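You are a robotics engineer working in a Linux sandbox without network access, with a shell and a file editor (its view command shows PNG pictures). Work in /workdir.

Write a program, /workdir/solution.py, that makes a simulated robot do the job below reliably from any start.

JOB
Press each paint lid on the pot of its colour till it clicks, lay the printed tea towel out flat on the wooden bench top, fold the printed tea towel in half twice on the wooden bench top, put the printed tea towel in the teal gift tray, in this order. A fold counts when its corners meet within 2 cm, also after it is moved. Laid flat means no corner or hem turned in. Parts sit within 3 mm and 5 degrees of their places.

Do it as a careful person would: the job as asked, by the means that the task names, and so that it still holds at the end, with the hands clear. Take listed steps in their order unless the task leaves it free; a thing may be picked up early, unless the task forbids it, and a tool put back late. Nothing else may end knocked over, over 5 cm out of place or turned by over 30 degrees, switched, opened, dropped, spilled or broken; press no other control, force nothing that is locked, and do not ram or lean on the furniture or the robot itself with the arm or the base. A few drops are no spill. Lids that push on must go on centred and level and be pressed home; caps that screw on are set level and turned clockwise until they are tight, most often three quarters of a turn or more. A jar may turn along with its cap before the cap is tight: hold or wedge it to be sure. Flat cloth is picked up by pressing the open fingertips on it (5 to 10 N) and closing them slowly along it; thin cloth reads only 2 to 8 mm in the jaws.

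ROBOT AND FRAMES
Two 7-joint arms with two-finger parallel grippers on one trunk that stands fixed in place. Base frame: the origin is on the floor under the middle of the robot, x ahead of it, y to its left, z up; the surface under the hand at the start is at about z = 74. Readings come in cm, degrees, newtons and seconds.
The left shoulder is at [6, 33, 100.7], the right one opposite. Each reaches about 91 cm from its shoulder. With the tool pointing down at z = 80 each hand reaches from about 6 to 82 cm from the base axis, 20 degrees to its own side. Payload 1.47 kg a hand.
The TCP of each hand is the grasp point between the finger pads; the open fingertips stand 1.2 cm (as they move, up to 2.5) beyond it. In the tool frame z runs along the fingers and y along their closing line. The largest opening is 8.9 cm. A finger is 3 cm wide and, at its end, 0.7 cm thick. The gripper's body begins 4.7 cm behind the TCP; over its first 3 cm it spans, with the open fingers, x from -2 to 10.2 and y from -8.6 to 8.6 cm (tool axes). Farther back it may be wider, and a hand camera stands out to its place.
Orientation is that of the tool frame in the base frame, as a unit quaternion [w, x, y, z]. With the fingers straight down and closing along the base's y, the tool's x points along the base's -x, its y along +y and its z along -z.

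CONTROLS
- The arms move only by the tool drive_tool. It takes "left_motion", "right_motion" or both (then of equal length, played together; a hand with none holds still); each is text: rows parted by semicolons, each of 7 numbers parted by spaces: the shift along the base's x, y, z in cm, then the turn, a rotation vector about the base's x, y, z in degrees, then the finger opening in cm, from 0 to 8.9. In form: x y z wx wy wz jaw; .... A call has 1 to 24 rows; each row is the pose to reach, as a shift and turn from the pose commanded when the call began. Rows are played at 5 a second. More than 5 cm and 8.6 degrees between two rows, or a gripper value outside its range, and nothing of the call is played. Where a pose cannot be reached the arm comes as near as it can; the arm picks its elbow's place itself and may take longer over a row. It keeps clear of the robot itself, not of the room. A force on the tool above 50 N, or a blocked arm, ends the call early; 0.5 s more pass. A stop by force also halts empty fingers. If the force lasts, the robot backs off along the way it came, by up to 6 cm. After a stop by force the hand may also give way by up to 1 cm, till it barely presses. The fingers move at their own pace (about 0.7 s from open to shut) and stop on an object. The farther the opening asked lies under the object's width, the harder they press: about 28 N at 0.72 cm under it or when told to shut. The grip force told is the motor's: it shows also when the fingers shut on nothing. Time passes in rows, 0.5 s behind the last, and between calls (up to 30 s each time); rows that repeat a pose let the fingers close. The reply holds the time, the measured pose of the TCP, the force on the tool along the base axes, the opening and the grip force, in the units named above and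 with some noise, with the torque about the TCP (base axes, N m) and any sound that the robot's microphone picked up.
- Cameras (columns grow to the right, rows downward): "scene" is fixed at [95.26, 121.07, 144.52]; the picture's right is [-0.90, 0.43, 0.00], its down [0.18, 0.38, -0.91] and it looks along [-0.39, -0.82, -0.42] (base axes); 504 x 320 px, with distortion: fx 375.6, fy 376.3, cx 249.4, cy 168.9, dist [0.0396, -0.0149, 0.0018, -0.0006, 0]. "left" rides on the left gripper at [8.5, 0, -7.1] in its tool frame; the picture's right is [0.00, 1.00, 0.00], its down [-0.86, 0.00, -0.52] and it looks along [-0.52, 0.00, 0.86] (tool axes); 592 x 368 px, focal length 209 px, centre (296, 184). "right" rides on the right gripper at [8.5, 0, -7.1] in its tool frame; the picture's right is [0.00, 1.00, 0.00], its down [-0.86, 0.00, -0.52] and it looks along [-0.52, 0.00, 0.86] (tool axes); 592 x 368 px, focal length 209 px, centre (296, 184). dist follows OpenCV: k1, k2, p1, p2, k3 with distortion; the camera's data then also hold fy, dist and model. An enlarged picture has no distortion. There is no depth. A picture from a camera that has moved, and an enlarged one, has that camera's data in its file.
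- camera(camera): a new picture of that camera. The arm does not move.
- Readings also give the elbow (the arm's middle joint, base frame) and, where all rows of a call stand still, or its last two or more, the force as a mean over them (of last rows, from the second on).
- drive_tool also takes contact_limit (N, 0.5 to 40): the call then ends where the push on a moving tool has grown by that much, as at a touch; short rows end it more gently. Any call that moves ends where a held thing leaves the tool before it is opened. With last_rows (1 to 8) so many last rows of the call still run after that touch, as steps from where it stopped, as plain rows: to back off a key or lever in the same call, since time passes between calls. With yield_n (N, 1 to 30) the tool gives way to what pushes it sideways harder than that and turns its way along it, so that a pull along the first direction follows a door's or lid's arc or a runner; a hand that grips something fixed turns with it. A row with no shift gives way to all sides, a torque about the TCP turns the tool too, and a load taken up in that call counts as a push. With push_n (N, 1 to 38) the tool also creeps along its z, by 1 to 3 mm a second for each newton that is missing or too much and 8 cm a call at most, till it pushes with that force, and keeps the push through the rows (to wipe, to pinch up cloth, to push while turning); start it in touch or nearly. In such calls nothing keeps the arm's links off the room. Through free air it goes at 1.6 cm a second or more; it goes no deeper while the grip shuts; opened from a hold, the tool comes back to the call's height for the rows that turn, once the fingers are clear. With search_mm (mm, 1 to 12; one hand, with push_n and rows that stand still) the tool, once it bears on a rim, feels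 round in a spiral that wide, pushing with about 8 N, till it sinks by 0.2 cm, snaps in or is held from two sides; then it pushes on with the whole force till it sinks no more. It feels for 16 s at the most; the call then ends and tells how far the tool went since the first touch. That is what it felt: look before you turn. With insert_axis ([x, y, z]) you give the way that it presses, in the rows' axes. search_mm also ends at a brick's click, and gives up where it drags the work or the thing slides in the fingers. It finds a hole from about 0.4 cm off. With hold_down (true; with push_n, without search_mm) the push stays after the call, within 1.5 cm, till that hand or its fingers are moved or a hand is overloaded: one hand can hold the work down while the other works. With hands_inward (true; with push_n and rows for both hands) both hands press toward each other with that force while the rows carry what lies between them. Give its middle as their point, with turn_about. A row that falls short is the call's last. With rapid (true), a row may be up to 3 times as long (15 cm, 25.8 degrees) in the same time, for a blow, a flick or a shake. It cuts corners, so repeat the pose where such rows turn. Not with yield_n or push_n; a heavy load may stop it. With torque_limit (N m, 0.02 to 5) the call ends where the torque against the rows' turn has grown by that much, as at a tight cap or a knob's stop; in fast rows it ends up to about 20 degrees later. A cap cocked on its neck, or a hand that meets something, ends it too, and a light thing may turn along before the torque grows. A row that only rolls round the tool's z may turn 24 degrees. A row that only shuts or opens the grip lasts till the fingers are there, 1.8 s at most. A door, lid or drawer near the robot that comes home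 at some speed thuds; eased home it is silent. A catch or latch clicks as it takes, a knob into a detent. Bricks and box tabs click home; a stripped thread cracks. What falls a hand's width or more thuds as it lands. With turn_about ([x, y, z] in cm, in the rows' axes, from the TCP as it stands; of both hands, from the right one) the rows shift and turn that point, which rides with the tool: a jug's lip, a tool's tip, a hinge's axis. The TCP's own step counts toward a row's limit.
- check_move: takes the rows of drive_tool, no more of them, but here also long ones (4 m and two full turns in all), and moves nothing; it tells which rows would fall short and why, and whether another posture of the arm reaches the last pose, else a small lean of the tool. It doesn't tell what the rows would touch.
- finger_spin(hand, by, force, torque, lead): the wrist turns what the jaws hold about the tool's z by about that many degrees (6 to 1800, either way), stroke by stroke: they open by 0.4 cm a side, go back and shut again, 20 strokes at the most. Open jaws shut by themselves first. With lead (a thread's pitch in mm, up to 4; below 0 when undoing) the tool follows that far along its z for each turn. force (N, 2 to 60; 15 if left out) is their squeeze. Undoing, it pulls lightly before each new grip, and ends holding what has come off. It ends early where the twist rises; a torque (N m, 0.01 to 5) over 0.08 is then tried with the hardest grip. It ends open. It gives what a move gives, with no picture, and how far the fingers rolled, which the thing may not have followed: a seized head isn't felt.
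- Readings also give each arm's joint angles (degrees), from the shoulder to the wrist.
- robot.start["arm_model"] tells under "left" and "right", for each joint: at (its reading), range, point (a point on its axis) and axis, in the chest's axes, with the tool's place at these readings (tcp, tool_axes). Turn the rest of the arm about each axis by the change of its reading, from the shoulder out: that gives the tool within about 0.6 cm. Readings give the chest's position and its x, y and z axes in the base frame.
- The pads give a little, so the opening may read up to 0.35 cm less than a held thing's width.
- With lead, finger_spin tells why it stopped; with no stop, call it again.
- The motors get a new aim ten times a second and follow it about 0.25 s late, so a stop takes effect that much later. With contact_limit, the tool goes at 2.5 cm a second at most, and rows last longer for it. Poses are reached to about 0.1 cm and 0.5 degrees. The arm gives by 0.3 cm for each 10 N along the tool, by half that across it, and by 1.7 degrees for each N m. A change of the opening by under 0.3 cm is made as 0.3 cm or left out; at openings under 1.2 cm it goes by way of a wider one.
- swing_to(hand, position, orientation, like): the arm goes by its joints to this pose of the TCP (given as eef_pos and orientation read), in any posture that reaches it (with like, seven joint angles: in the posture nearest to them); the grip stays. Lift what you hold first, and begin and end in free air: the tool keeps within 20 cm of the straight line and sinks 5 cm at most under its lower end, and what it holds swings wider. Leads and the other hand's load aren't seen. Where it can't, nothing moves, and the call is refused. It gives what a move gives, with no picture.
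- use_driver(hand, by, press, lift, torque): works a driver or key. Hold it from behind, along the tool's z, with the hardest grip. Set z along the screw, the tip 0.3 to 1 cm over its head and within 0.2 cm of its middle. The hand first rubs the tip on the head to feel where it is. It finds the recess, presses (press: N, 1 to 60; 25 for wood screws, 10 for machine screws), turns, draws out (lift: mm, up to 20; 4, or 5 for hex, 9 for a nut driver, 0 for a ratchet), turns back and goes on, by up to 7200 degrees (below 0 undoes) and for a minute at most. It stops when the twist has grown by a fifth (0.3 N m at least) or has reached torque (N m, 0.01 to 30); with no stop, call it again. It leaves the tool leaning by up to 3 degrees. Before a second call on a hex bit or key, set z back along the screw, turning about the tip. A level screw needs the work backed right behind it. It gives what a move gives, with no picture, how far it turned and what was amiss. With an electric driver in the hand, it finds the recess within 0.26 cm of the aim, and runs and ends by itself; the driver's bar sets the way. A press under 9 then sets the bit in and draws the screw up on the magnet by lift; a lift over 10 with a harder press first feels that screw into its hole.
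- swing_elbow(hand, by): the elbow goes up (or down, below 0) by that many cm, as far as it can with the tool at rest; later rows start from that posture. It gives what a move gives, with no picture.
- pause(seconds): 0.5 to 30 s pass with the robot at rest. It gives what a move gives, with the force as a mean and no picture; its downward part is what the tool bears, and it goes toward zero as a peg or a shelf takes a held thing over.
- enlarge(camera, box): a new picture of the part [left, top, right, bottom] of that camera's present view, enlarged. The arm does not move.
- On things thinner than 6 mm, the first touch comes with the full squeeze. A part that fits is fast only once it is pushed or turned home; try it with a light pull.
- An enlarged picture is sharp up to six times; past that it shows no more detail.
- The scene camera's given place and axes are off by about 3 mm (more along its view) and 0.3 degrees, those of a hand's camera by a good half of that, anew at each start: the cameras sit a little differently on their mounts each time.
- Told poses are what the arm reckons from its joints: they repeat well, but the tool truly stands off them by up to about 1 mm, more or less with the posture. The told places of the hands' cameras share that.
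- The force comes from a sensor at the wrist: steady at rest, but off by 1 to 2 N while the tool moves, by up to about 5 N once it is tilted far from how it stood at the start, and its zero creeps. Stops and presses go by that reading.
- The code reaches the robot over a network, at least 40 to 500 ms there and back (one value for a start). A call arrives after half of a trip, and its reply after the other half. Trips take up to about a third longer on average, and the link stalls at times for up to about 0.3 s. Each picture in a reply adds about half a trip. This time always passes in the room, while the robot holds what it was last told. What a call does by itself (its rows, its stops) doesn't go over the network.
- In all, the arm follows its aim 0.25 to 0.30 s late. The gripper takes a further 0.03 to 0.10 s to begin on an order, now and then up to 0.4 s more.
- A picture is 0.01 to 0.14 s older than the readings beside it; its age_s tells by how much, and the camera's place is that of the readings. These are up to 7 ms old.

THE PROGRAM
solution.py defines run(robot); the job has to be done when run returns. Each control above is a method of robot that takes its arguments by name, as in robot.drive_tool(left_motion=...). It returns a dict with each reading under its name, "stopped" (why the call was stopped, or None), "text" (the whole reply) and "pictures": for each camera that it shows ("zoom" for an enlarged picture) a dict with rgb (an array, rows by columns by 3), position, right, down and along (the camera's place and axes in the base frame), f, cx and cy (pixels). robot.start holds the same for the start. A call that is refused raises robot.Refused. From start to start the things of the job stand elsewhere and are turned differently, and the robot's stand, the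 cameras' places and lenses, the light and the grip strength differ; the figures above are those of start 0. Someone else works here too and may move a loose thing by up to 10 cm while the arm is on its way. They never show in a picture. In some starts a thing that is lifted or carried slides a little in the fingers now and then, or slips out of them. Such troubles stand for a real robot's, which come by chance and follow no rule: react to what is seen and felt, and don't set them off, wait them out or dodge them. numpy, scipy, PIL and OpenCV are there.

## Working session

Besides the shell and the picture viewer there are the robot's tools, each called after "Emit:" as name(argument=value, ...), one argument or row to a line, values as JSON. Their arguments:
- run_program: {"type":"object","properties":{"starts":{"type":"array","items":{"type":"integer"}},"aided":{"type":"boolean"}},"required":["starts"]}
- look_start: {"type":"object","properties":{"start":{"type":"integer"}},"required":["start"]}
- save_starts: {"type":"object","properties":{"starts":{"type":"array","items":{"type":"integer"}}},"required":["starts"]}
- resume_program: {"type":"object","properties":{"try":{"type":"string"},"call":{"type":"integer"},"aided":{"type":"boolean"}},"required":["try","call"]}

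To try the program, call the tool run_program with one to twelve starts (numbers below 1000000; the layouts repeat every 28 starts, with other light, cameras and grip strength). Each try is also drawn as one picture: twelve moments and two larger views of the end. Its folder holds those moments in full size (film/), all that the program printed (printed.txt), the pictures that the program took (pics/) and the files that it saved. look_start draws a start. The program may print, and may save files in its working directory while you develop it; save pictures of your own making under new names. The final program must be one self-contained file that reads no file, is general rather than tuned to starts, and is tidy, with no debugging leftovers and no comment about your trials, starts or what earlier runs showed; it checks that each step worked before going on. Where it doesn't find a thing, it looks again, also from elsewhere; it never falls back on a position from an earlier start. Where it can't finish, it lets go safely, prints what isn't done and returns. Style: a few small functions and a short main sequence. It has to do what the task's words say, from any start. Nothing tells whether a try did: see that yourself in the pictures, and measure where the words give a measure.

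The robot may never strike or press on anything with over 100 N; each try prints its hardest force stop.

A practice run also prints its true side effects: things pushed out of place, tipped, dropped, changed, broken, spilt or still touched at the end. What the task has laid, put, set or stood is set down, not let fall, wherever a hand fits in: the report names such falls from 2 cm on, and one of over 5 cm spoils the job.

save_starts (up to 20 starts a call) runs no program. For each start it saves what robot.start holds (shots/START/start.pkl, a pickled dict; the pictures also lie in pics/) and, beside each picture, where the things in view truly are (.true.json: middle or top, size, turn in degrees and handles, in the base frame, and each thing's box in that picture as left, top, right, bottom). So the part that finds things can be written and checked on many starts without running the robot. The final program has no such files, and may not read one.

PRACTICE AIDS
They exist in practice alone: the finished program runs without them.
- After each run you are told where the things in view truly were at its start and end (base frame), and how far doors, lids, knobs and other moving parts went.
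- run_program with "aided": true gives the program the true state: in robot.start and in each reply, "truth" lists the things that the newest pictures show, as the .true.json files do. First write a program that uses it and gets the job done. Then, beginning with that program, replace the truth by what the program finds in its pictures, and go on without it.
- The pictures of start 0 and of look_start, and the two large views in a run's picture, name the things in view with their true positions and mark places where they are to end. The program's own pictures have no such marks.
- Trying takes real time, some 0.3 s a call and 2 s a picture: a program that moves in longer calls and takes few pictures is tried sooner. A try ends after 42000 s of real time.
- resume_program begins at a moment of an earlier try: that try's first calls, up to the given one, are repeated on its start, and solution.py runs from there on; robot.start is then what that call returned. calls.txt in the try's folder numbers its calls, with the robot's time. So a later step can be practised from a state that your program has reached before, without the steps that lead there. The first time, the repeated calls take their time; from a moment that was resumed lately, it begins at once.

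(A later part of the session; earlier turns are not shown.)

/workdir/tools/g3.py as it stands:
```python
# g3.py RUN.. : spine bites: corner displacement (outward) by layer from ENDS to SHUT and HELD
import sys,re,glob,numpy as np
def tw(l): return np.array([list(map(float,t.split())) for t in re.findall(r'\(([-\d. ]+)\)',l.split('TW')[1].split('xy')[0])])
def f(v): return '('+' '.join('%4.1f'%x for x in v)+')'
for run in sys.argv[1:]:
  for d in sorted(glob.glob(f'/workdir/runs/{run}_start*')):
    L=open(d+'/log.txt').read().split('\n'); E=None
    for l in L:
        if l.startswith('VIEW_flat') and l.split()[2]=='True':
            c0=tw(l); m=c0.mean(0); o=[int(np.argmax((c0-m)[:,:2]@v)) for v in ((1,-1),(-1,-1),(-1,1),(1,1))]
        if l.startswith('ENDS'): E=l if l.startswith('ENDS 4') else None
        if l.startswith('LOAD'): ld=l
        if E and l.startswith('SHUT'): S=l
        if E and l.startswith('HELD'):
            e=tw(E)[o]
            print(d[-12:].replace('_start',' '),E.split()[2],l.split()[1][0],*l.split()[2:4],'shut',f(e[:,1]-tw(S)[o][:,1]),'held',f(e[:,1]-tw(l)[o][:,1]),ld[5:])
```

```bash
cd /workdir; cat tmp/g3.py; python tmp/g3.py 053; ls runs | tail -14; grep -v "^LOAD" runs/053_start616/log.txt | awk '/CHECK attempt 1/,/CHECK attempt 2/' | cut -c1-150 | head -150
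```

```text
import re,glob,sys
for d in sorted(glob.glob(f'/workdir/runs/{sys.argv[1]}_start*')):
    L=open(d+'/log.txt').read().split('\n'); w=t=0; out=[]; w0=t0=0
    for l in L:
        m=re.match(r'#\d+ \[(\d+)\](?: t=([\d.]+))?',l)
        if m: w=int(m[1]); t=float(m[2] or t); continue
        k=l.split(' ')[0]
        if k in('VIEW_flat','FETCHED','TIP','EARS','NOTE','COMBED','SETBACK','JUDGE','FINAL','CHECK','CORNERS','JUDGED'):
            tag={'VIEW_flat':'V'+''.join(x[:2] for x in l.split()[2:4]),'SETBACK':'!'+l[8:32].replace(' ','_'),'CHECK':'\n   #','NOTE':'U'}.get(k,k[:5])
            out.append('%s:%d'%(tag,w-w0)); w0=w
    print(d[-3:],' '.join(out))
616 
   #:238 VFaNo:6 FETCH:131 TIP:136 EARS:123 U:117 COMBE:79 VTr90:9 U:83 COMBE:93 VTr90:6 CORNE:127 JUDGE:201 JUDGE:199 FINAL:549 
   #:0 VFaNo:6 FETCH:214 TIP:183 EARS:126 U:86 COMBE:75 VTr90:5 U:55 COMBE:68 VTr90:5 CORNE:97 JUDGE:185 JUDGE:135 !gross_fold_2_['finish',_:0 
   #:5 VFaNo:4 TIP:135 EARS:108 !stopped_in_row_8_(left_h:82 VFaNo:66 TIP:429 EARS:134 U:82 COMBE:85 VFa90:8 U:65 COMBE:82 VTr90:5 CORNE:116 JUDGE:225 JUDGE:159 FINAL:465 
   #:0 VFaNo:5
618 !red_the_lid_sits_askew_i:37 
   #:307 VFaNo:6 FETCH:175 TIP:259 EARS:225 U:116 COMBE:100 VFa90:8 U:84 COMBE:87 VTr90:10 CORNE:143 JUDGE:277 JUDGE:228 !gross_fold_2_['finish',_:0 
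   #:6 VFaNo:6 TIP:182 EARS:188 EARS:199 U:119 COMBE:101 VFaNo:8 TIP:156 EARS:175 U:86 COMBE:71 VTr90:7 U:72 COMBE:68 VTr90:7 CORNE:92 JUDGE:197 JUDGE:184 FINAL:477 
   #:0 VFaNo:6 FETCH:312 TIP:549 EARS:227 U:122 COMBE:101 VTr90:7
619 
   #:345 VFaNo:6 FETCH:168 TIP:164 EARS:192 U:116 COMBE:94 VFa22:7 U:98 COMBE:77 VTr90:10 CORNE:114 JUDGE:212 JUDGE:239 FINAL:634 
   #:0 VFaNo:6 FETCH:196 TIP:153 EARS:115 U:85 COMBE:90 VFa90:10 U:61 COMBE:60 VTr90:6 CORNE:110 JUDGE:248 JUDGE:142 FINAL:446 
   #:0 VFaNo:5 FETCH:157 TIP:202 TIP:219 TIP:222 TIP:279 !no_two_opposite_corners_:60 VFaNo:9
622 !yellow_the_lid_sits_aske:81 
   #:240 VFaNo:8 FETCH:163 TIP:129 EARS:151 U:114 COMBE:93 VFa90:6 U:85 COMBE:85 VTr90:6 CORNE:114 JUDGE:208 JUDGE:183 FINAL:564 
   #:0 VFaNo:6 FETCH:185 TIP:446 EARS:124 U:89 COMBE:89 VTr90:6 U:58 COMBE:58 VTr90:8 CORNE:96 JUDGE:157 JUDGE:108 FINAL:361 
   #:0 VFaNo:5 FETCH:127 TIP:135 TIP:208 EARS:163 U:106 COMBE:83 VTr90:5 U:83 COMBE:83 VTr90:8 CORNE:119 JUDGE:231 JUDGE:190 FINAL:481 
   #:0 VFaNo:6
625 
   #:258 VFaNo:5 FETCH:160 TIP:149 EARS:162 U:152 COMBE:106 VFa90:10 U:83 COMBE:89 VTr90:12 CORNE:127 JUDGE:215 JUDGE:229 FINAL:587 
   #:0 VFaNo:7 FETCH:179 TIP:227 TIP:248 TIP:233 TIP:185 EARS:140 U:73 COMBE:53 VFa90:7 U:67 COMBE:69 VFa90:6 U:71 COMBE:82 VTr90:6 CORNE:116 JUDGE:229 JUDGE:245 FINAL:483 
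   #:0 VFaNo:6 FETCH:179 TIP:258 TIP:248 EARS:156 EARS:235 !the_fingers_did_not_get_:0 VFaNo:30
626 !red_the_fingers_did_not_:26 
   #:288 VFaNo:10 FETCH:145 TIP:161 EARS:201 EARS:114 U:151 COMBE:85 VFa90:11 U:86 COMBE:82 VTr90:7 CORNE:128 JUDGE:263 JUDGE:257 FINAL:610 
   #:0 VFaNo:6 FETCH:199 TIP:163 EARS:149 U:96 COMBE:68 VFa90:6 U:71 COMBE:65 VFa90:6 U:68 COMBE:55 VTr90:9 CORNE:107 !gross_fold_1_['fold_alon:0 
   #:17 VFaNo:5 TIP:154 EARS:153 U:136 COMBE:95 VFa22:9 U:94 COMBE:80 VFa90:11 U:97 COMBE:85 VTr90:10 CORNE:139 !gross_fold_1_['fold_alon:0 
   #:5 VFaNo:6 TIP:194 TIP:257 EARS:204 EARS:246 U:155 COMBE:119 VFaNo:14
627 !red_the_fingers_did_not_:26 !yellow_the_lid_sits_aske:60 !blue_the_lid_sits_askew_:108 
   #:122 VFaNo:5 FETCH:145 TIP:131 TIP:225 EARS:188 U:109 COMBE:96 VFa90:6 U:60 COMBE:69 VTr90:8 CORNE:240 !the_edge_is_out_of_shape:9 
   #:6 VFaNo:5 TIP:187 TIP:262 TIP:235 TIP:281 !no_two_opposite_corners_:58 VFaNo:8 TIP:397 TIP:225 EARS:125 U:81 COMBE:65 VFa90:5 U:55 COMBE:50 VTr90:5 CORNE:84 JUDGE:213 JUDGE:145 FINAL:434 
   #:0 VFaNo:5 FETCH:159 TIP:147 EARS:166 U:118 COMBE:104 VFa90:8
631 
   #:328 VFaNo:5 FETCH:171 TIP:131 EARS:174 EARS:92 U:124 COMBE:79 VTr90:6 U:85 COMBE:65 VTr90:9 CORNE:146 JUDGE:204 JUDGE:245 FINAL:582 
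   #:0 VFaNo:5 FETCH:177 TIP:176 EARS:127 U:86 COMBE:85 VFa90:6 U:67 COMBE:62 VTr90:6 CORNE:104 JUDGE:222 JUDGE:116 FINAL:431 
   #:0 VFaNo:5 FETCH:241 TIP:230 TIP:246 TIP:243 TIP:206 EARS:178 U:124 COMBE:93 VFa90:10
632 !red_the_lid_sits_askew_i:33 !red_the_fingers_did_not_:24 !orange_the_lid_slipped_o:383 !orange_the_pot_is_not_to:39 !black_the_lid_sits_askew:123 
   #:100 VFaNo:6 FETCH:193 TIP:186 EARS:155 EARS:164 U:109 COMBE:87 VFa90:9 U:87 COMBE:98 VTr90:8 CORNE:181 JUDGE:261 JUDGE:269 FINAL:486 
   #:0 VFaNo:6 FETCH:161 TIP:147 EARS:150 U:79 COMBE:68 VFa90:6 !stopped_in_row_1_(left_h:52 VFaFa:42 TIP:162 TIP:211 EARS:153 EARS:169 !the_fingers_did_not_get_:0 VFaNo:31 TIP:149 EARS:174 U:99 COMBE:93 VFa90:6 U:78 COMBE:68 VTr90:7 CORNE:138 JUDGE:245 JUDGE:270 !the_towel_is_not_to_be_s:484 
   #:6 VFaNo:5
634 !green_the_lid_sits_askew:105 
   #:180 VFaNo:5 FETCH:166 TIP:106 EARS:110 EARS:196 EARS:72 U:116 COMBE:101 VFaNo:6 TIP:162 EARS:157 U:96 COMBE:107 VFa90:6 U:75 !stopped_in_row_9_(left_h:78 VFaFa:43 TIP:161 EARS:157 U:108 COMBE:97 VFa90:7 !stopped_in_row_1_(right_:83 VFaFa:81 TIP:233 TIP:196 EARS:152 U:79 COMBE:79 VTr90:5 U:62 COMBE:63 VTr90:5 CORNE:81 JUDGE:145 JUDGE:167 !gross_fold_2_['finish',_:0 
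   #:4 VFaNo:4 TIP:153 EARS:139 U:93 COMBE:88 VFaNo:14 TIP:137 EARS:143 U:111 COMBE:90 VFaNo:6 TIP:145 EARS:134 EARS:163 U:119 COMBE:105 VFaNo:13
635 
   #:290 VFaNo:6 FETCH:150 TIP:147 EARS:174 U:112 COMBE:86 VFa90:6 U:103 COMBE:97 VTr90:6 CORNE:178 !a_hand_fell_short_['fini:226 
   #:8 VFaNo:6 TIP:217 TIP:130 EARS:192 U:127 COMBE:114 VTr90:8 U:76 COMBE:98 VFa90:7 U:94 COMBE:85 VTr90:9 CORNE:129 JUDGE:216 JUDGE:153 !gross_fold_2_['finish',_:0 
   #:5 VFaNo:5 TIP:325 EARS:112 EARS:161 EARS:84 U:109 COMBE:77 VFa90:9 U:63 COMBE:72 VTr90:8 CORNE:150 !gross_fold_1_['fold_alon:0 
   #:20 VFaNo:6 TIP:489 TIP:263 TIP:260 !no_two_opposite_corners_:61 VFaNo:9
639 !orange_the_lid_sits_aske:150 
   #:199 VFaNo:6 FETCH:147 TIP:158 TIP:260 EARS:174 EARS:164 EARS:60 U:82 COMBE:68 VFa90:6 U:62 COMBE:80 VFa90:8 U:71 COMBE:97 VTr90:8 CORNE:159 JUDGE:245 JUDGE:223 !gross_fold_2_['finish',_:0 
   #:5 VFaNo:4 TIP:202 TIP:257 TIP:185 EARS:114 U:84 COMBE:78 VFa90:6 U:62 COMBE:58 VTr90:6 CORNE:90 JUDGE:149 JUDGE:156 FINAL:455 
   #:0 VFaNo:6 FETCH:173 TIP:411 TIP:228 !no_two_opposite_corners_:309 VFaNo:9
051_start552
052_start552
053_start616
053_start618
053_start619
053_start622
053_start625
053_start626
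053_start627
053_start631
053_start632
053_start634
053_start635
053_start639
CHECK attempt 1
#358 [2100] t=547.7  l n=12 [48.05, 32.68, 116.02, 180.34, -0.11, -0.11] F[0.3, 0.1, -0.2] w8.88 j7=3 | r n=12 [53.81, -14.96, 112.03, 90.32, -0.16, 0
JOINTS [24.2, -7.3, -21.2, 88.2, -2.5, 98.7, 3.1] [31.4, 9.8, -12.7, 75.9, 2.4, 94.8, 108.8]
#359 [2100] t=548.6 swing_elbow l n=1 [48.05, 32.68, 116.01, 180.34, -0.11, -0.11] F[0.2, 0.1, -0.2] w8.88 j7=3 | {'hand': 'left', 'by': 15}  ['left h
#360 [2101] t=549.5 swing_elbow r n=1 [53.81, -14.96, 112.04, 90.32, -0.16, 0.16] F[0.3, -0.3, -0.1] w8.88 j7=108 | {'hand': 'right', 'by': 15}  ['rig
#361 [2102] PIC 58 left [[42.3, 42.0, 74.6], [48.1, 42.4, 74.6], [49.3, 41.4, 74.5], [44.4, 41.4, 74.7]] 0.25 76.9
TRAYSEEN [40.08, 30.58] [21.99, 29.64] 0.56 [40.1, 30.5, 74.4] -89.0
#362 [2103] PIC 59 right [[42.3, 42.0, 74.6], [48.1, 42.4, 74.6], [49.3, 41.4, 74.5], [44.4, 41.4, 74.7]] 0.25 76.9
VIEW_flat 0 False None 0.28 TW (42.3 42.0 0.6) (48.1 42.4 0.6) (49.3 41.4 0.5) (44.4 41.4 0.7) xy 7.0 xyz 7.0 open 0.25 top 2.9 []
#363 [2105] t=553.1  l n=12 [55.06, 38.58, 103.98, 269.84, -0.41, -0.08] F[-0.1, 0.0, -0.2] w8.88 j7=82 | r n=12 [48.81, -40.5, 103.99, 89.84, -0.08, 
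#364 [2106] PIC 60 left [[42.3, 42.0, 74.6], [48.1, 42.4, 74.6], [49.3, 41.4, 74.5], [44.4, 41.4, 74.7]] 0.25 76.9
#365 [2119] t=558.7  l n=20 [35.37, 20.83, 75.77, 140.12, -0.19, -0.18] F[-0.1, 0.4, 0.0] w4.03 j7=-14 |   
#366 [2144] t=560.8  l n=4 [35.64, 20.74, 74.72, 139.87, 0.18, -0.19] F[-1.1, 0.1, 10.2] w4.08 j7=-15 |   
PRESS
#367 [2175] t=562.8  l n=7 [36.77, 22.12, 74.88, 139.76, -0.05, -0.47] F[-2.6, -3.6, 11.4] w0.77 j7=-20 |   
#368 [2194] t=564.3  l n=2 [36.63, 22.72, 76.15, 140.01, -0.06, 0.51] F[0.1, 0.3, -0.4] w0.29 j7=-16 |   
#369 [2239] t=568.7  l n=15 [31.77, -6.35, 120.0, 180.23, 0.34, -0.11] F[0.0, 0.2, -0.9] w0.29 j7=58 |   
#370 [2289] t=573.7  l n=18 [76.84, 13.44, 82.07, 179.89, 9.06, -2.53] F[-0.1, -0.1, -0.5] w0.29 j7=14 |   
#371 [2301] t=574.9  l n=2 [76.8, 13.48, 76.48, 179.89, 7.8, -2.19] F[0.2, 0.2, 0.0] w0.29 j7=14 |   
#372 [2313] t=577.3  l n=3 [76.79, 13.5, 83.44, 179.89, 7.8, -2.19] F[-0.1, 0.1, -0.1] w3.47 j7=14 |   
#373 [2315] t=581.0  l n=11 [48.03, 32.48, 115.97, 180.11, 0.11, 0.0] F[0.1, 0.0, -0.3] w8.88 j7=1 | r n=11 [46.82, -5.51, 96.98, 89.84, 0.08, 0.41] F
#374 [2316] t=581.9 swing_elbow r n=1 [46.82, -5.52, 96.99, 89.84, 0.0, 0.32] F[0.1, 0.2, -0.3] w8.88 j7=123 | {'hand': 'right', 'by': 15}  ['right ha
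#375 [2317] PIC 61 right [[52.6, 4.8, 74.1], [62.1, 6.9, 74.1], [59.7, 5.4, 74.1], [54.7, 4.1, 74.1]] 0.23 78.2
FETCHED TW (52.6 4.8 0.1) (62.1 6.9 0.1) (59.7 5.4 0.1) (54.7 4.1 0.1) xy 9.7 xyz 9.7 open 0.23 top 4.2
#376 [2319] t=584.2  r n=8 [55.81, 6.12, 75.82, 109.63, 0.09, -0.07] F[0.5, 0.2, 0.1] w4.03 j7=107 |   
#377 [2325] t=585.7  r n=4 [55.77, 6.07, 74.29, 109.63, 0.09, -0.07] F[0.3, 0.1, 0.0] w4.03 j7=107 |   
#378 [2332] t=586.5  r n=1 [55.83, 6.12, 74.2, 109.63, 0.32, 0.06] F[-0.4, -0.4, 2.9] w4.03 j7=107 |   
#379 [2338] t=587.3  r n=1 [55.87, 6.12, 74.17, 109.63, 0.41, -0.01] F[-0.3, -0.6, 4.9] w4.08 j7=107 |   
PRESS
#380 [2361] t=589.8  r n=7 [57.71, 6.89, 74.25, 109.38, 0.07, 0.09] F[-0.6, -0.1, 5.9] w0.24 j7=106 |   
#381 [2379] t=591.6  r n=2 [57.59, 6.74, 76.28, 109.38, -0.16, -0.03] F[0.3, 0.2, -0.4] w0.24 j7=106 |   
#382 [2421] t=597.1  r n=24 [21.72, -0.02, 131.97, 179.66, 3.12, 7.21] F[0.6, 0.1, 0.0] w0.19 j7=63 |   
#383 [2458] t=602.6  r n=24 [81.05, -22.98, 83.58, 180.0, 17.13, 2.64] F[1.4, -0.6, 1.0] w0.19 j7=7 |   
#384 [2472] t=604.2  r n=5 [66.85, -30.42, 90.96, 180.34, 0.46, 0.23] F[0.6, 0.2, -0.5] w0.19 j7=2 |   
#385 [2479] t=605.2 swing_elbow r n=1 [66.87, -30.42, 90.98, 180.34, 0.46, 0.12] F[0.7, 0.3, -0.6] w0.19 j7=2 | {'hand': 'right', 'by': 15}  ['right h
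#386 [2499] t=608.2  l n=12 [38.75, -0.01, 96.95, 270.16, -0.08, -0.08] F[0.0, 0.0, -0.4] w8.88 j7=134 |   
#387 [2500] PIC 62 left [[69.3, -29.8, 88.4], [55.5, -19.4, 74.1], [31.5, -9.5, 74.4], [44.6, -18.5, 74.1]] 0.33 91.7
TIP 3.0 53.62 [([31.2, -9.4], np.float64(0.0))] 0.19 [3.6, 23.1, 44.3, 30.4] [45.3, 26.0, 0.5, 16.0]
#388 [2518] t=610.9  l n=10 [33.01, -9.03, 75.57, 221.58, 1.53, -1.13] F[0.2, 0.3, -0.2] w4.16 j7=113 |   
#389 [2527] t=612.3  l n=4 [32.98, -9.19, 74.09, 221.58, 1.19, -1.51] F[-0.1, 0.3, 1.2] w4.16 j7=114 |   
#390 [2532] t=613.1  l n=1 [32.97, -9.18, 74.08, 221.58, 1.29, -1.47] F[0.1, 0.3, 5.4] w4.16 j7=114 |   
PRESS
#391 [2547] t=615.2  l n=7 [34.37, -10.79, 74.17, 221.47, 1.58, -2.22] F[-1.3, 1.7, 6.7] w0.19 j7=114 |   
#392 [2555] t=616.2  l n=2 [34.38, -10.54, 76.57, 221.47, 0.11, 0.04] F[0.1, 0.4, -0.4] w0.19 j7=111 |   
#393 [2556] PIC 63 left [166, 130, 426, 292] [[69.3, -29.8, 88.4], [55.5, -19.4, 74.1], [33.8, -11.0, 77.4], [44.6, -18.5, 74.1]] 0.31 91.7
Z_corner 0.19
#394 [2583] t=620.2  l n=16 [68.7, 11.54, 110.93, 180.12, 14.72, -4.81] F[0.1, -0.4, -0.7] w0.19 j7=24 | r n=16 [68.78, -32.52, 111.01, 89.92, 9.98, -
#395 [2603] t=623.5  l n=13 [32.87, 11.51, 78.58, 180.11, 0.34, -0.11] F[0.3, 0.1, -0.2] w0.19 j7=33 | r n=13 [32.81, -32.47, 78.49, 90.08, 0.16, 0.16
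#396 [2612] t=625.1  r n=3 [32.84, -32.46, 85.48, 90.16, 0.24, 0.41] F[0.3, 0.2, -0.5] w3.47 j7=94 |   
#397 [2625] t=627.5  r n=9 [56.92, -7.46, 98.07, 90.0, -0.41, 0.08] F[0.5, -0.4, -0.6] w8.83 j7=118 |   
#398 [2626] PIC 64 right [[34.4, -35.3, 75.8], [62.1, -23.3, 74.7], [32.1, 11.5, 79.4], [57.2, -0.5, 75.6]] 0.44 79.6
EARS [57.28, -0.3] 27.1 [([58.3, -0.4], np.float64(0.0), -1)] [46.9, 45.6, 1.1, 27.3] [41.9, 23.5, 28.3, 1.6]
#399 [2640] t=630.4  r n=11 [56.43, -0.54, 75.53, 152.93, -0.57, -1.87] F[0.4, 0.3, -0.4] w4.19 j7=68 |   
#400 [2647] t=631.8  r n=4 [56.52, -0.58, 74.03, 152.93, -0.93, -1.43] F[0.4, 0.3, 0.3] w4.19 j7=68 |   
#401 [2651] t=632.6  r n=1 [56.56, -0.54, 73.99, 152.93, -0.82, -1.45] F[-0.8, -0.5, 4.3] w4.24 j7=68 |   
PRESS
#402 [2664] t=634.7  r n=7 [55.7, -2.29, 74.17, 153.04, -0.68, -1.84] F[0.6, 1.3, 3.0] w0.19 j7=67 |   
#403 [2672] t=635.7  r n=2 [55.39, -2.56, 76.5, 153.07, -0.3, -0.28] F[0.3, 0.6, -0.3] w0.19 j7=66 |   
#404 [2673] PIC 65 right [166, 130, 426, 292] [[34.3, -35.2, 75.9], [62.1, -23.3, 74.7], [32.1, 11.5, 79.4], [55.6, -2.6, 78.4]] 0.42 79.6
Z_corner 0.19
#405 [2690] t=638.0  l n=8 [40.81, 6.51, 100.95, 179.77, 0.11, 0.11] F[0.0, 0.1, -0.9] w0.19 j7=33 | r n=8 [40.77, -19.48, 101.0, 89.92, 0.16, 0.49] F
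#406 [2696] t=638.8  l n=1 [40.75, 7.8, 101.03, 179.77, -0.23, -0.23] F[0.2, -0.1, -0.4] w0.19 j7=30 | r n=1 [40.84, -20.72, 101.02, 90.0, -0.16, -0.1
#407 [2701] t=639.6  l n=1 [40.78, 8.32, 101.0, 180.46, 0.23, 0.12] F[-0.1, -0.2, -0.4] w0.19 j7=31 | r n=1 [40.81, -21.36, 100.98, 90.0, -0.16, -0.16
#408 [2707] t=640.6  l n=1 [40.8, 8.96, 100.98, 179.77, 0.23, 0.11] F[0.3, -1.1, -0.2] w0.24 j7=29 | r n=1 [40.81, -21.86, 101.0, 90.0, 0.32, 0.16] F[
#409 [2712] t=641.4  l n=1 [40.72, 9.37, 101.02, 179.54, -0.23, -0.34] F[-0.6, -4.2, -0.4] w0.24 j7=28 | r n=1 [40.82, -22.38, 101.0, 90.16, -0.08, 0.
NOTE U32.1/4.3/-0.12
#410 [2735] t=645.2  l n=12 [21.86, 7.76, 123.97, 90.4, 0.24, 0.08] F[0.0, 0.0, -0.2] w0.19 j7=-42 | r n=12 [21.9, -24.69, 124.01, 90.0, -0.24, -0.08]
#411 [2767] t=650.8  l n=21 [70.78, 7.53, 78.14, 89.84, -0.08, 0.08] F[0.2, 0.1, -0.1] w0.19 j7=-64 | r n=21 [70.67, -24.49, 78.11, 89.68, 0.32, -0.16
#412 [2779] t=652.8  l n=7 [76.69, 7.57, 74.82, 90.0, 17.01, -5.94] F[0.1, 0.1, 0.1] w0.19 j7=-63 | r n=7 [76.65, -24.5, 74.85, 90.08, 9.9, 1.3] F[0.2
#413 [2787] t=656.1  l n=9 [77.65, 8.05, 80.05, 90.0, 17.01, -5.94] F[-0.2, 0.1, 0.0] w1.41 j7=-65 | r n=9 [78.37, -24.53, 80.04, 90.08, 9.82, 1.39] F
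COMBED [30.8, -8.48] TW (30.2 -29.3 0.1) (28.6 5.4 0.1) (77.9 7.9 0.8) (79.2 -25.5 1.2) xy 60.5 xyz 60.5 open 0.99 top 1.2
#414 [2790] t=660.1  l n=12 [48.12, 32.45, 116.18, 180.23, 0.23, 0.12] F[-0.4, 0.2, -0.2] w8.88 j7=1 | r n=12 [53.88, -15.02, 112.25, 89.84, 0.0, 0.0]
JOINTS [1.6, -6.8, -0.8, 88.1, -0.2, 98.5, 1.1] [15.3, 9.7, 6.2, 75.4, -1.1, 94.9, 111.4]
#415 [2790] t=661.0 swing_elbow l n=1 [48.11, 32.46, 116.18, 180.23, 0.23, 0.12] F[-0.1, 0.1, -0.3] w8.88 j7=1 | {'hand': 'left', 'by': 15}  ['left ha
#416 [2791] t=661.9 swing_elbow r n=1 [53.88, -15.01, 112.24, 89.84, 0.0, 0.0] F[0.5, 0.4, -0.2] w8.83 j7=111 | {'hand': 'right', 'by': 15}  ['right h
#417 [2792] PIC 66 left [[30.2, -29.3, 74.1], [28.6, 5.4, 74.1], [77.9, 7.9, 74.8], [79.2, -25.5, 75.2]] 0.99 75.2
TRAYSEEN [40.11, 30.55] [22.02, 29.69] 0.87 [40.1, 30.5, 74.4] -89.0
#418 [2792] PIC 67 right [[30.2, -29.3, 74.1], [28.6, 5.4, 74.1], [77.9, 7.9, 74.8], [79.2, -25.5, 75.2]] 0.99 75.2
VIEW_flat 1 True 90 1.04 TW (30.2 -29.3 0.1) (28.6 5.4 0.1) (77.9 7.9 0.8) (79.2 -25.5 1.2) xy 60.5 xyz 60.5 open 0.99 top 1.2 [([28.1, 5.5], np.float
#419 [2795] t=666.3  l n=12 [29.5, 3.21, 83.97, 272.51, 0.25, -0.24] F[0.0, 0.3, -0.1] w8.88 j7=133 | r n=12 [30.84, -27.33, 84.03, 92.75, -0.24, -0.0
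#420 [2796] PIC 68 left [[30.2, -29.3, 74.1], [28.6, 5.4, 74.1], [77.9, 7.9, 74.8], [79.2, -25.5, 75.2]] 0.99 75.2
#421 [2796] PIC 69 right [[30.2, -29.3, 74.1], [28.6, 5.4, 74.1], [77.9, 7.9, 74.8], [79.2, -25.5, 75.2]] 0.99 75.2
ENDS 1 0 [28.41, 5.72] [30.15, -29.78] TW (30.2 -29.3 0.1) (28.6 5.4 0.1) (77.9 7.9 0.8) (79.2 -25.5 1.2) xy 60.5 xyz 60.5 open 0.99 top 1.2
#422 [2797] t=667.8  l n=3 [29.37, 3.27, 75.55, 272.92, 1.37, 0.12] F[0.2, 0.3, 0.1] w4.24 j7=156 | r n=3 [30.9, -27.27, 75.5, 93.0, 2.11, 0.06] F[0.5
#423 [2801] t=669.2  l n=4 [29.51, 3.28, 74.05, 272.92, 2.11, 0.05] F[-0.1, 0.2, 0.4] w4.24 j7=162 | r n=4 [30.99, -27.21, 74.05, 93.0, 2.19, -0.02] F
#424 [2805] t=670.0  l n=1 [29.53, 3.29, 74.03, 272.92, 2.02, 0.13] F[-1.0, 2.4, 6.9] w4.29 j7=162 | r n=1 [31.03, -27.2, 74.03, 93.0, 2.11, 0.06] F[-
PRESS
#425 [2815] t=672.0  l n=7 [31.66, 3.22, 74.17, 272.68, 2.83, 0.15] F[-1.8, -1.3, 7.0] w0.29 j7=162 | r n=7 [33.13, -27.02, 74.16, 93.16, 2.68, -0.01]
SHUT 0.29 0.24 TW (33.2 -28.7 0.1) (31.5 4.1 1.3) (77.6 8.3 0.9) (79.0 -25.6 1.3) xy 57.8 xyz 57.8 open 0.95 top 1.5
#426 [2820] t=673.0  l n=2 [31.4, 3.44, 76.56, 272.92, -0.07, -0.25] F[-0.1, -2.2, 0.0] w0.29 j7=150 | r n=2 [32.98, -27.12, 76.61, 92.75, 0.15, 0.33]
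#427 [2821] PIC 70 left [166, 130, 426, 292] [[33.0, -28.8, 76.6], [31.2, 4.3, 77.7], [77.6, 8.3, 74.8], [79.0, -25.6, 75.3]] 0.95 78.0
Z_edge 0.29
HELD True 0.29 0.24 [31.4, 3.44, 76.56] [32.98, -27.12, 76.61] TW (33.0 -28.8 2.6) (31.2 4.3 3.7) (77.6 8.3 0.8) (79.0 -25.6 1.3) xy 58.0 xyz 58.0 ope
#428 [2835] t=675.7  l n=6 [40.79, 6.51, 100.96, 270.16, -0.16, 0.16] F[0.0, 0.1, -0.2] w0.29 j7=121 | r n=6 [40.75, -19.56, 101.0, 89.6, -0.49, -0.16
#429 [2839] t=676.5  l n=1 [40.83, 7.84, 100.96, 269.84, -0.08, 0.08] F[0.1, 0.0, -0.3] w0.29 j7=118 | r n=1 [40.75, -20.72, 100.96, 90.08, 0.24, -0.2
#430 [2843] t=677.4  l n=1 [40.72, 8.41, 101.0, 269.84, -0.08, 0.08] F[0.2, 0.3, -0.6] w0.29 j7=117 | r n=1 [40.85, -21.35, 101.0, 90.16, -0.08, 0.24]
#431 [2847] t=678.1  l n=1 [40.86, 8.83, 101.04, 270.16, 0.32, -0.49] F[0.2, -2.2, -0.2] w0.29 j7=116 | r n=1 [40.8, -21.75, 100.99, 90.16, -0.0, 0.32
NOTE U30.9/2.3/0.00
#432 [2863] t=681.2  l n=8 [21.89, 6.62, 123.97, 269.92, -0.08, 0.24] F[-0.1, -0.5, -0.6] w0.29 j7=127 | r n=8 [21.79, -23.62, 124.04, 89.68, -0.08, -
#433 [2893] t=686.3  l n=21 [70.68, 6.61, 77.99, 270.32, 0.08, 0.24] F[0.0, 0.1, 0.1] w0.29 j7=124 | r n=21 [70.71, -23.51, 77.91, 90.16, 0.0, -0.16] 
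#434 [2906] t=688.4  l n=7 [76.85, 6.5, 75.24, 269.59, 17.06, -6.08] F[0.0, 1.0, 3.8] w0.29 j7=128 | r n=7 [76.74, -23.47, 74.9, 89.92, 9.9, 1.62] F[0
#435 [2915] t=691.5  l n=9 [77.69, 7.0, 80.19, 269.59, 16.82, -6.32] F[0.0, 0.0, 0.2] w1.41 j7=125 | r n=9 [78.5, -23.61, 80.45, 89.92, 9.9, 1.45] F[0
COMBED [30.8, -8.48] TW (79.1 -24.8 1.5) (79.1 8.5 0.8) (30.5 9.5 0.1) (30.9 -25.4 0.1) xy 59.5 xyz 59.5 open 1.0 top 1.5
#436 [2918] t=695.4  l n=12 [47.97, 32.59, 116.1, 180.0, 0.0, 0.0] F[0.1, 0.4, -0.2] w8.88 j7=-7 | r n=12 [53.76, -15.04, 112.02, 90.16, 0.0, 0.0] F[0
JOINTS [-59.8, -12.1, 51.0, 88.1, 9.5, 99.5, -7.7] [17.0, 9.3, 4.1, 76.2, -0.6, 94.5, 111.0]
#437 [2918] t=696.3 swing_elbow l n=1 [47.98, 32.59, 116.1, 180.11, 0.0, 0.0] F[0.1, 0.3, -0.1] w8.88 j7=-7 | {'hand': 'left', 'by': 15}  ['left hand 
#438 [2919] t=697.2 swing_elbow r n=1 [53.76, -15.04, 112.01, 90.16, -0.16, -0.0] F[0.4, 0.5, -0.1] w8.88 j7=111 | {'hand': 'right', 'by': 15}  ['righ
#439 [2919] PIC 71 left [[79.1, -24.8, 75.5], [79.1, 8.5, 74.8], [30.5, 9.5, 74.1], [30.9, -25.4, 74.1]] 1.0 75.5
TRAYSEEN [40.04, 30.6] [22.02, 29.66] 1.02 [40.1, 30.5, 74.4] -89.0
#440 [2920] PIC 72 right [[79.1, -24.8, 75.5], [79.1, 8.5, 74.8], [30.5, 9.5, 74.1], [30.9, -25.4, 74.1]] 1.0 75.5
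VIEW_flat 2 True 90 1.06 TW (79.1 -24.8 1.5) (79.1 8.5 0.8) (30.5 9.5 0.1) (30.9 -25.4 0.1) xy 59.5 xyz 59.5 open 1.0 top 1.5 [([30.4, 9.7], np.float6
#441 [2923] t=701.2  l n=12 [31.68, 8.25, 83.99, 270.65, 0.32, 0.16] F[-0.1, 0.5, -0.1] w8.88 j7=85 | r n=12 [31.94, -24.23, 83.95, 90.65, -0.0, 0.16]
#442 [2924] PIC 73 left [[79.1, -24.8, 75.5], [79.1, 8.5, 74.8], [30.5, 9.5, 74.1], [30.9, -25.4, 74.1]] 1.0 75.5
#443 [2924] PIC 74 right [[79.1, -24.8, 75.5], [79.1, 8.5, 74.8], [30.5, 9.5, 74.1], [30.9, -25.4, 74.1]] 1.0 75.5
ENDS 1 0 [30.38, 9.73] [30.91, -25.84] TW (79.1 -24.8 1.5) (79.1 8.5 0.8) (30.5 9.5 0.1) (30.9 -25.4 0.1) xy 59.5 xyz 59.5 open 1.0 top 1.5
#444 [2925] t=702.8  l n=3 [31.29, 8.24, 75.59, 270.81, 1.62, 0.01] F[0.1, 0.4, 0.0] w4.19 j7=83 | r n=3 [31.83, -24.34, 75.65, 90.65, 1.94, 0.01] F[0
#445 [2929] t=704.4  l n=5 [31.3, 8.19, 74.06, 270.81, 1.7, 0.09] F[0.0, 0.5, 0.7] w4.19 j7=82 | r n=5 [31.8, -24.33, 74.03, 90.65, 1.94, 0.01] F[0.4,
#446 [2932] t=705.2  l n=1 [31.35, 8.19, 74.02, 270.81, 1.78, 0.01] F[-1.1, 0.8, 6.5] w4.24 j7=82 | r n=1 [31.83, -24.32, 74.02, 90.65, 1.94, 0.01] F[
PRESS
#447 [2945] t=707.8  l n=7 [33.49, 8.18, 74.15, 270.97, 2.59, 0.02] F[-0.7, -0.4, 6.8] w0.24 j7=81 | r n=7 [33.95, -24.24, 74.17, 90.81, 2.59, 0.02] F
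SHUT 0.24 0.24 TW (78.6 -25.0 1.5) (78.7 8.6 0.8) (33.4 9.5 0.1) (33.9 -25.2 0.1) xy 56.9 xyz 56.9 open 0.95 top 1.7
#448 [2950] t=708.8  l n=2 [33.34, 8.33, 76.52, 270.65, -0.16, 0.16] F[0.0, 0.1, -0.3] w0.24 j7=81 | r n=2 [33.79, -24.33, 76.52, 90.81, 0.0, -0.32] F
#449 [2951] PIC 75 left [166, 130, 426, 292] [[78.6, -25.0, 75.5], [78.7, 8.6, 74.8], [33.2, 9.6, 76.4], [33.8, -25.3, 76.5]] 0.95 77.8
Z_edge 0.24
HELD True 0.24 0.24 [33.34, 8.33, 76.52] [33.79, -24.33, 76.52] TW (78.6 -25.0 1.5) (78.7 8.6 0.8) (33.2 9.6 2.4) (33.8 -25.3 2.5) xy 57.1 xyz 57.1 op
#450 [2977] t=713.7  l n=17 [40.93, 6.84, 87.03, 270.32, -0.08, -0.24] F[-0.2, 0.3, -0.2] w0.24 j7=84 | r n=17 [41.11, -25.75, 86.99, 90.32, -0.33, 0.
#451 [2978] PIC 76 left [[56.3, -25.5, 75.5], [55.4, 7.7, 74.8], [40.8, 8.2, 87.0], [41.1, -26.7, 86.9]] 0.51 88.3
#452 [2980] PIC 77 right [[56.3, -25.5, 75.5], [55.4, 7.7, 74.8], [40.8, 8.2, 87.0], [41.1, -26.7, 86.9]] 0.51 88.3
TAILS [56.3, 8.68] [57.6, -26.68] -0.18 TW (56.3 -25.5 1.5) (55.4 7.7 0.8) (40.8 8.2 13.0) (41.1 -26.7 12.9) xy 37.3 xyz 39.2 open 0.51 top 14.3
#453 [2989] t=715.4  l n=4 [46.93, 6.35, 81.0, 273.32, 0.08, -0.08] F[-0.1, 0.3, 0.2] w0.24 j7=84 | r n=4 [48.88, -26.17, 80.97, 93.49, 0.25, -0.07] F
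#454 [3001] t=717.4  l n=7 [53.05, 6.55, 74.96, 273.32, 0.08, 0.08] F[0.1, 0.3, 0.4] w0.24 j7=82 | r n=7 [54.96, -25.97, 74.96, 93.49, 0.16, 0.0] F[0.
#455 [3002] PIC 78 left [[56.9, -25.7, 75.5], [55.0, 7.8, 74.8], [52.9, 7.8, 74.9], [55.0, -26.9, 74.9]] 0.48 76.2
#456 [3003] PIC 79 right [[56.9, -25.7, 75.5], [55.0, 7.8, 74.8], [52.9, 7.8, 74.9], [55.0, -26.9, 74.9]] 0.48 76.2
SLID [0.0, 0.0] TW (56.9 -25.7 1.5) (55.0 7.8 0.8) (52.9 7.8 0.9) (55.0 -26.9 0.9) xy 34.8 xyz 34.8 open 0.48 top 2.2
DOWN [53.05, 6.55, 74.96] [54.96, -25.97, 74.96] TW (56.9 -25.7 1.5) (55.0 7.8 0.8) (52.9 7.8 0.9) (55.0 -26.9 0.9) xy 34.8 xyz 34.8 open 0.48 top 2.2
#457 [3016] t=720.8  l n=9 [55.75, 6.7, 80.38, 273.4, 0.08, 0.08] F[0.0, 0.4, -0.1] w1.44 j7=84 | r n=9 [57.66, -25.8, 80.38, 93.49, 0.0, -0.16] F[0.4
#458 [3017] t=722.6  l n=2 [53.0, 6.65, 83.95, 273.4, -0.08, 0.08] F[0.0, 0.2, 0.0] w1.44 j7=85 | r n=2 [54.98, -25.88, 84.03, 93.49, 0.0, -0.16] F[0.
CORNERS 0 [56.3, 8.68] [57.6, -26.68] TW (57.4 -25.7 1.5) (55.5 7.8 0.7) (56.0 7.7 2.2) (56.8 -26.6 1.9) xy 34.4 xyz 34.4 open 0.51 top 2.2
#459 [3018] t=724.0  l n=4 [52.97, 18.63, 96.06, 273.32, -0.08, -0.08] F[0.1, 0.2, 0.0] w1.44 j7=75 |   
#460 [3020] t=727.8  l n=12 [48.03, 32.41, 116.03, 180.34, 0.34, 0.0] F[-0.1, 0.3, -0.2] w8.88 j7=-13 | r n=12 [47.94, -9.57, 96.02, 179.54, -0.23, -0
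#461 [3021] PIC 80 left [[57.4, -25.7, 75.5], [55.5, 7.8, 74.7], [56.0, 7.7, 76.2], [56.8, -26.6, 75.9]] 0.51 76.2
TRAYSEEN [40.07, 30.63] [22.08, 29.62] 1.06 [40.1, 30.5, 74.4] -89.0
#462 [3022] PIC 81 right [[57.4, -25.7, 75.5], [55.5, 7.8, 74.7], [56.0, 7.7, 76.2], [56.8, -26.6, 75.9]] 0.51 76.2
FOLDED [25.94, 37.55] 904.84 TW (57.4 -25.7 1.5) (55.5 7.8 0.7) (56.0 7.7 2.2) (56.8 -26.6 1.9) xy 34.4 xyz 34.4 open 0.51 top 2.2
#463 [3025] t=732.4  l n=10 [55.22, 7.34, 83.97, 178.4, -0.23, 0.0] F[0.0, 0.4, -0.3] w8.88 j7=43 | r n=10 [34.47, 7.7, 84.02, 178.62, 0.0, 0.0] F[0.5
#464 [3026] PIC 82 left [[57.4, -25.7, 75.5], [55.5, 7.8, 74.7], [56.0, 7.7, 76.2], [56.8, -26.6, 75.9]] 0.51 76.2
#465 [3026] PIC 83 right [[57.4, -25.7, 75.5], [55.5, 7.8, 74.7], [56.0, 7.7, 76.2], [56.8, -26.6, 75.9]] 0.51 76.2
ENDS 2 0 [56.55, 8.41] [32.54, 8.36] TW (57.4 -25.7 1.5) (55.5 7.8 0.7) (56.0 7.7 2.2) (56.8 -26.6 1.9) xy 34.4 xyz 34.4 open 0.51 top 2.2
#466 [3029] t=734.8  l n=4 [55.01, 7.42, 75.67, 180.0, -0.11, -2.86] F[0.3, 0.4, -0.1] w4.45 j7=47 | r n=4 [35.3, 7.36, 75.52, 180.0, -0.23, -2.75] F[
#467 [3036] t=736.2  l n=4 [55.08, 7.35, 74.09, 180.11, -0.11, -2.86] F[0.3, 1.0, 1.9] w4.45 j7=47 | r n=4 [35.39, 7.37, 74.06, 180.0, 0.11, -2.98] F[
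```

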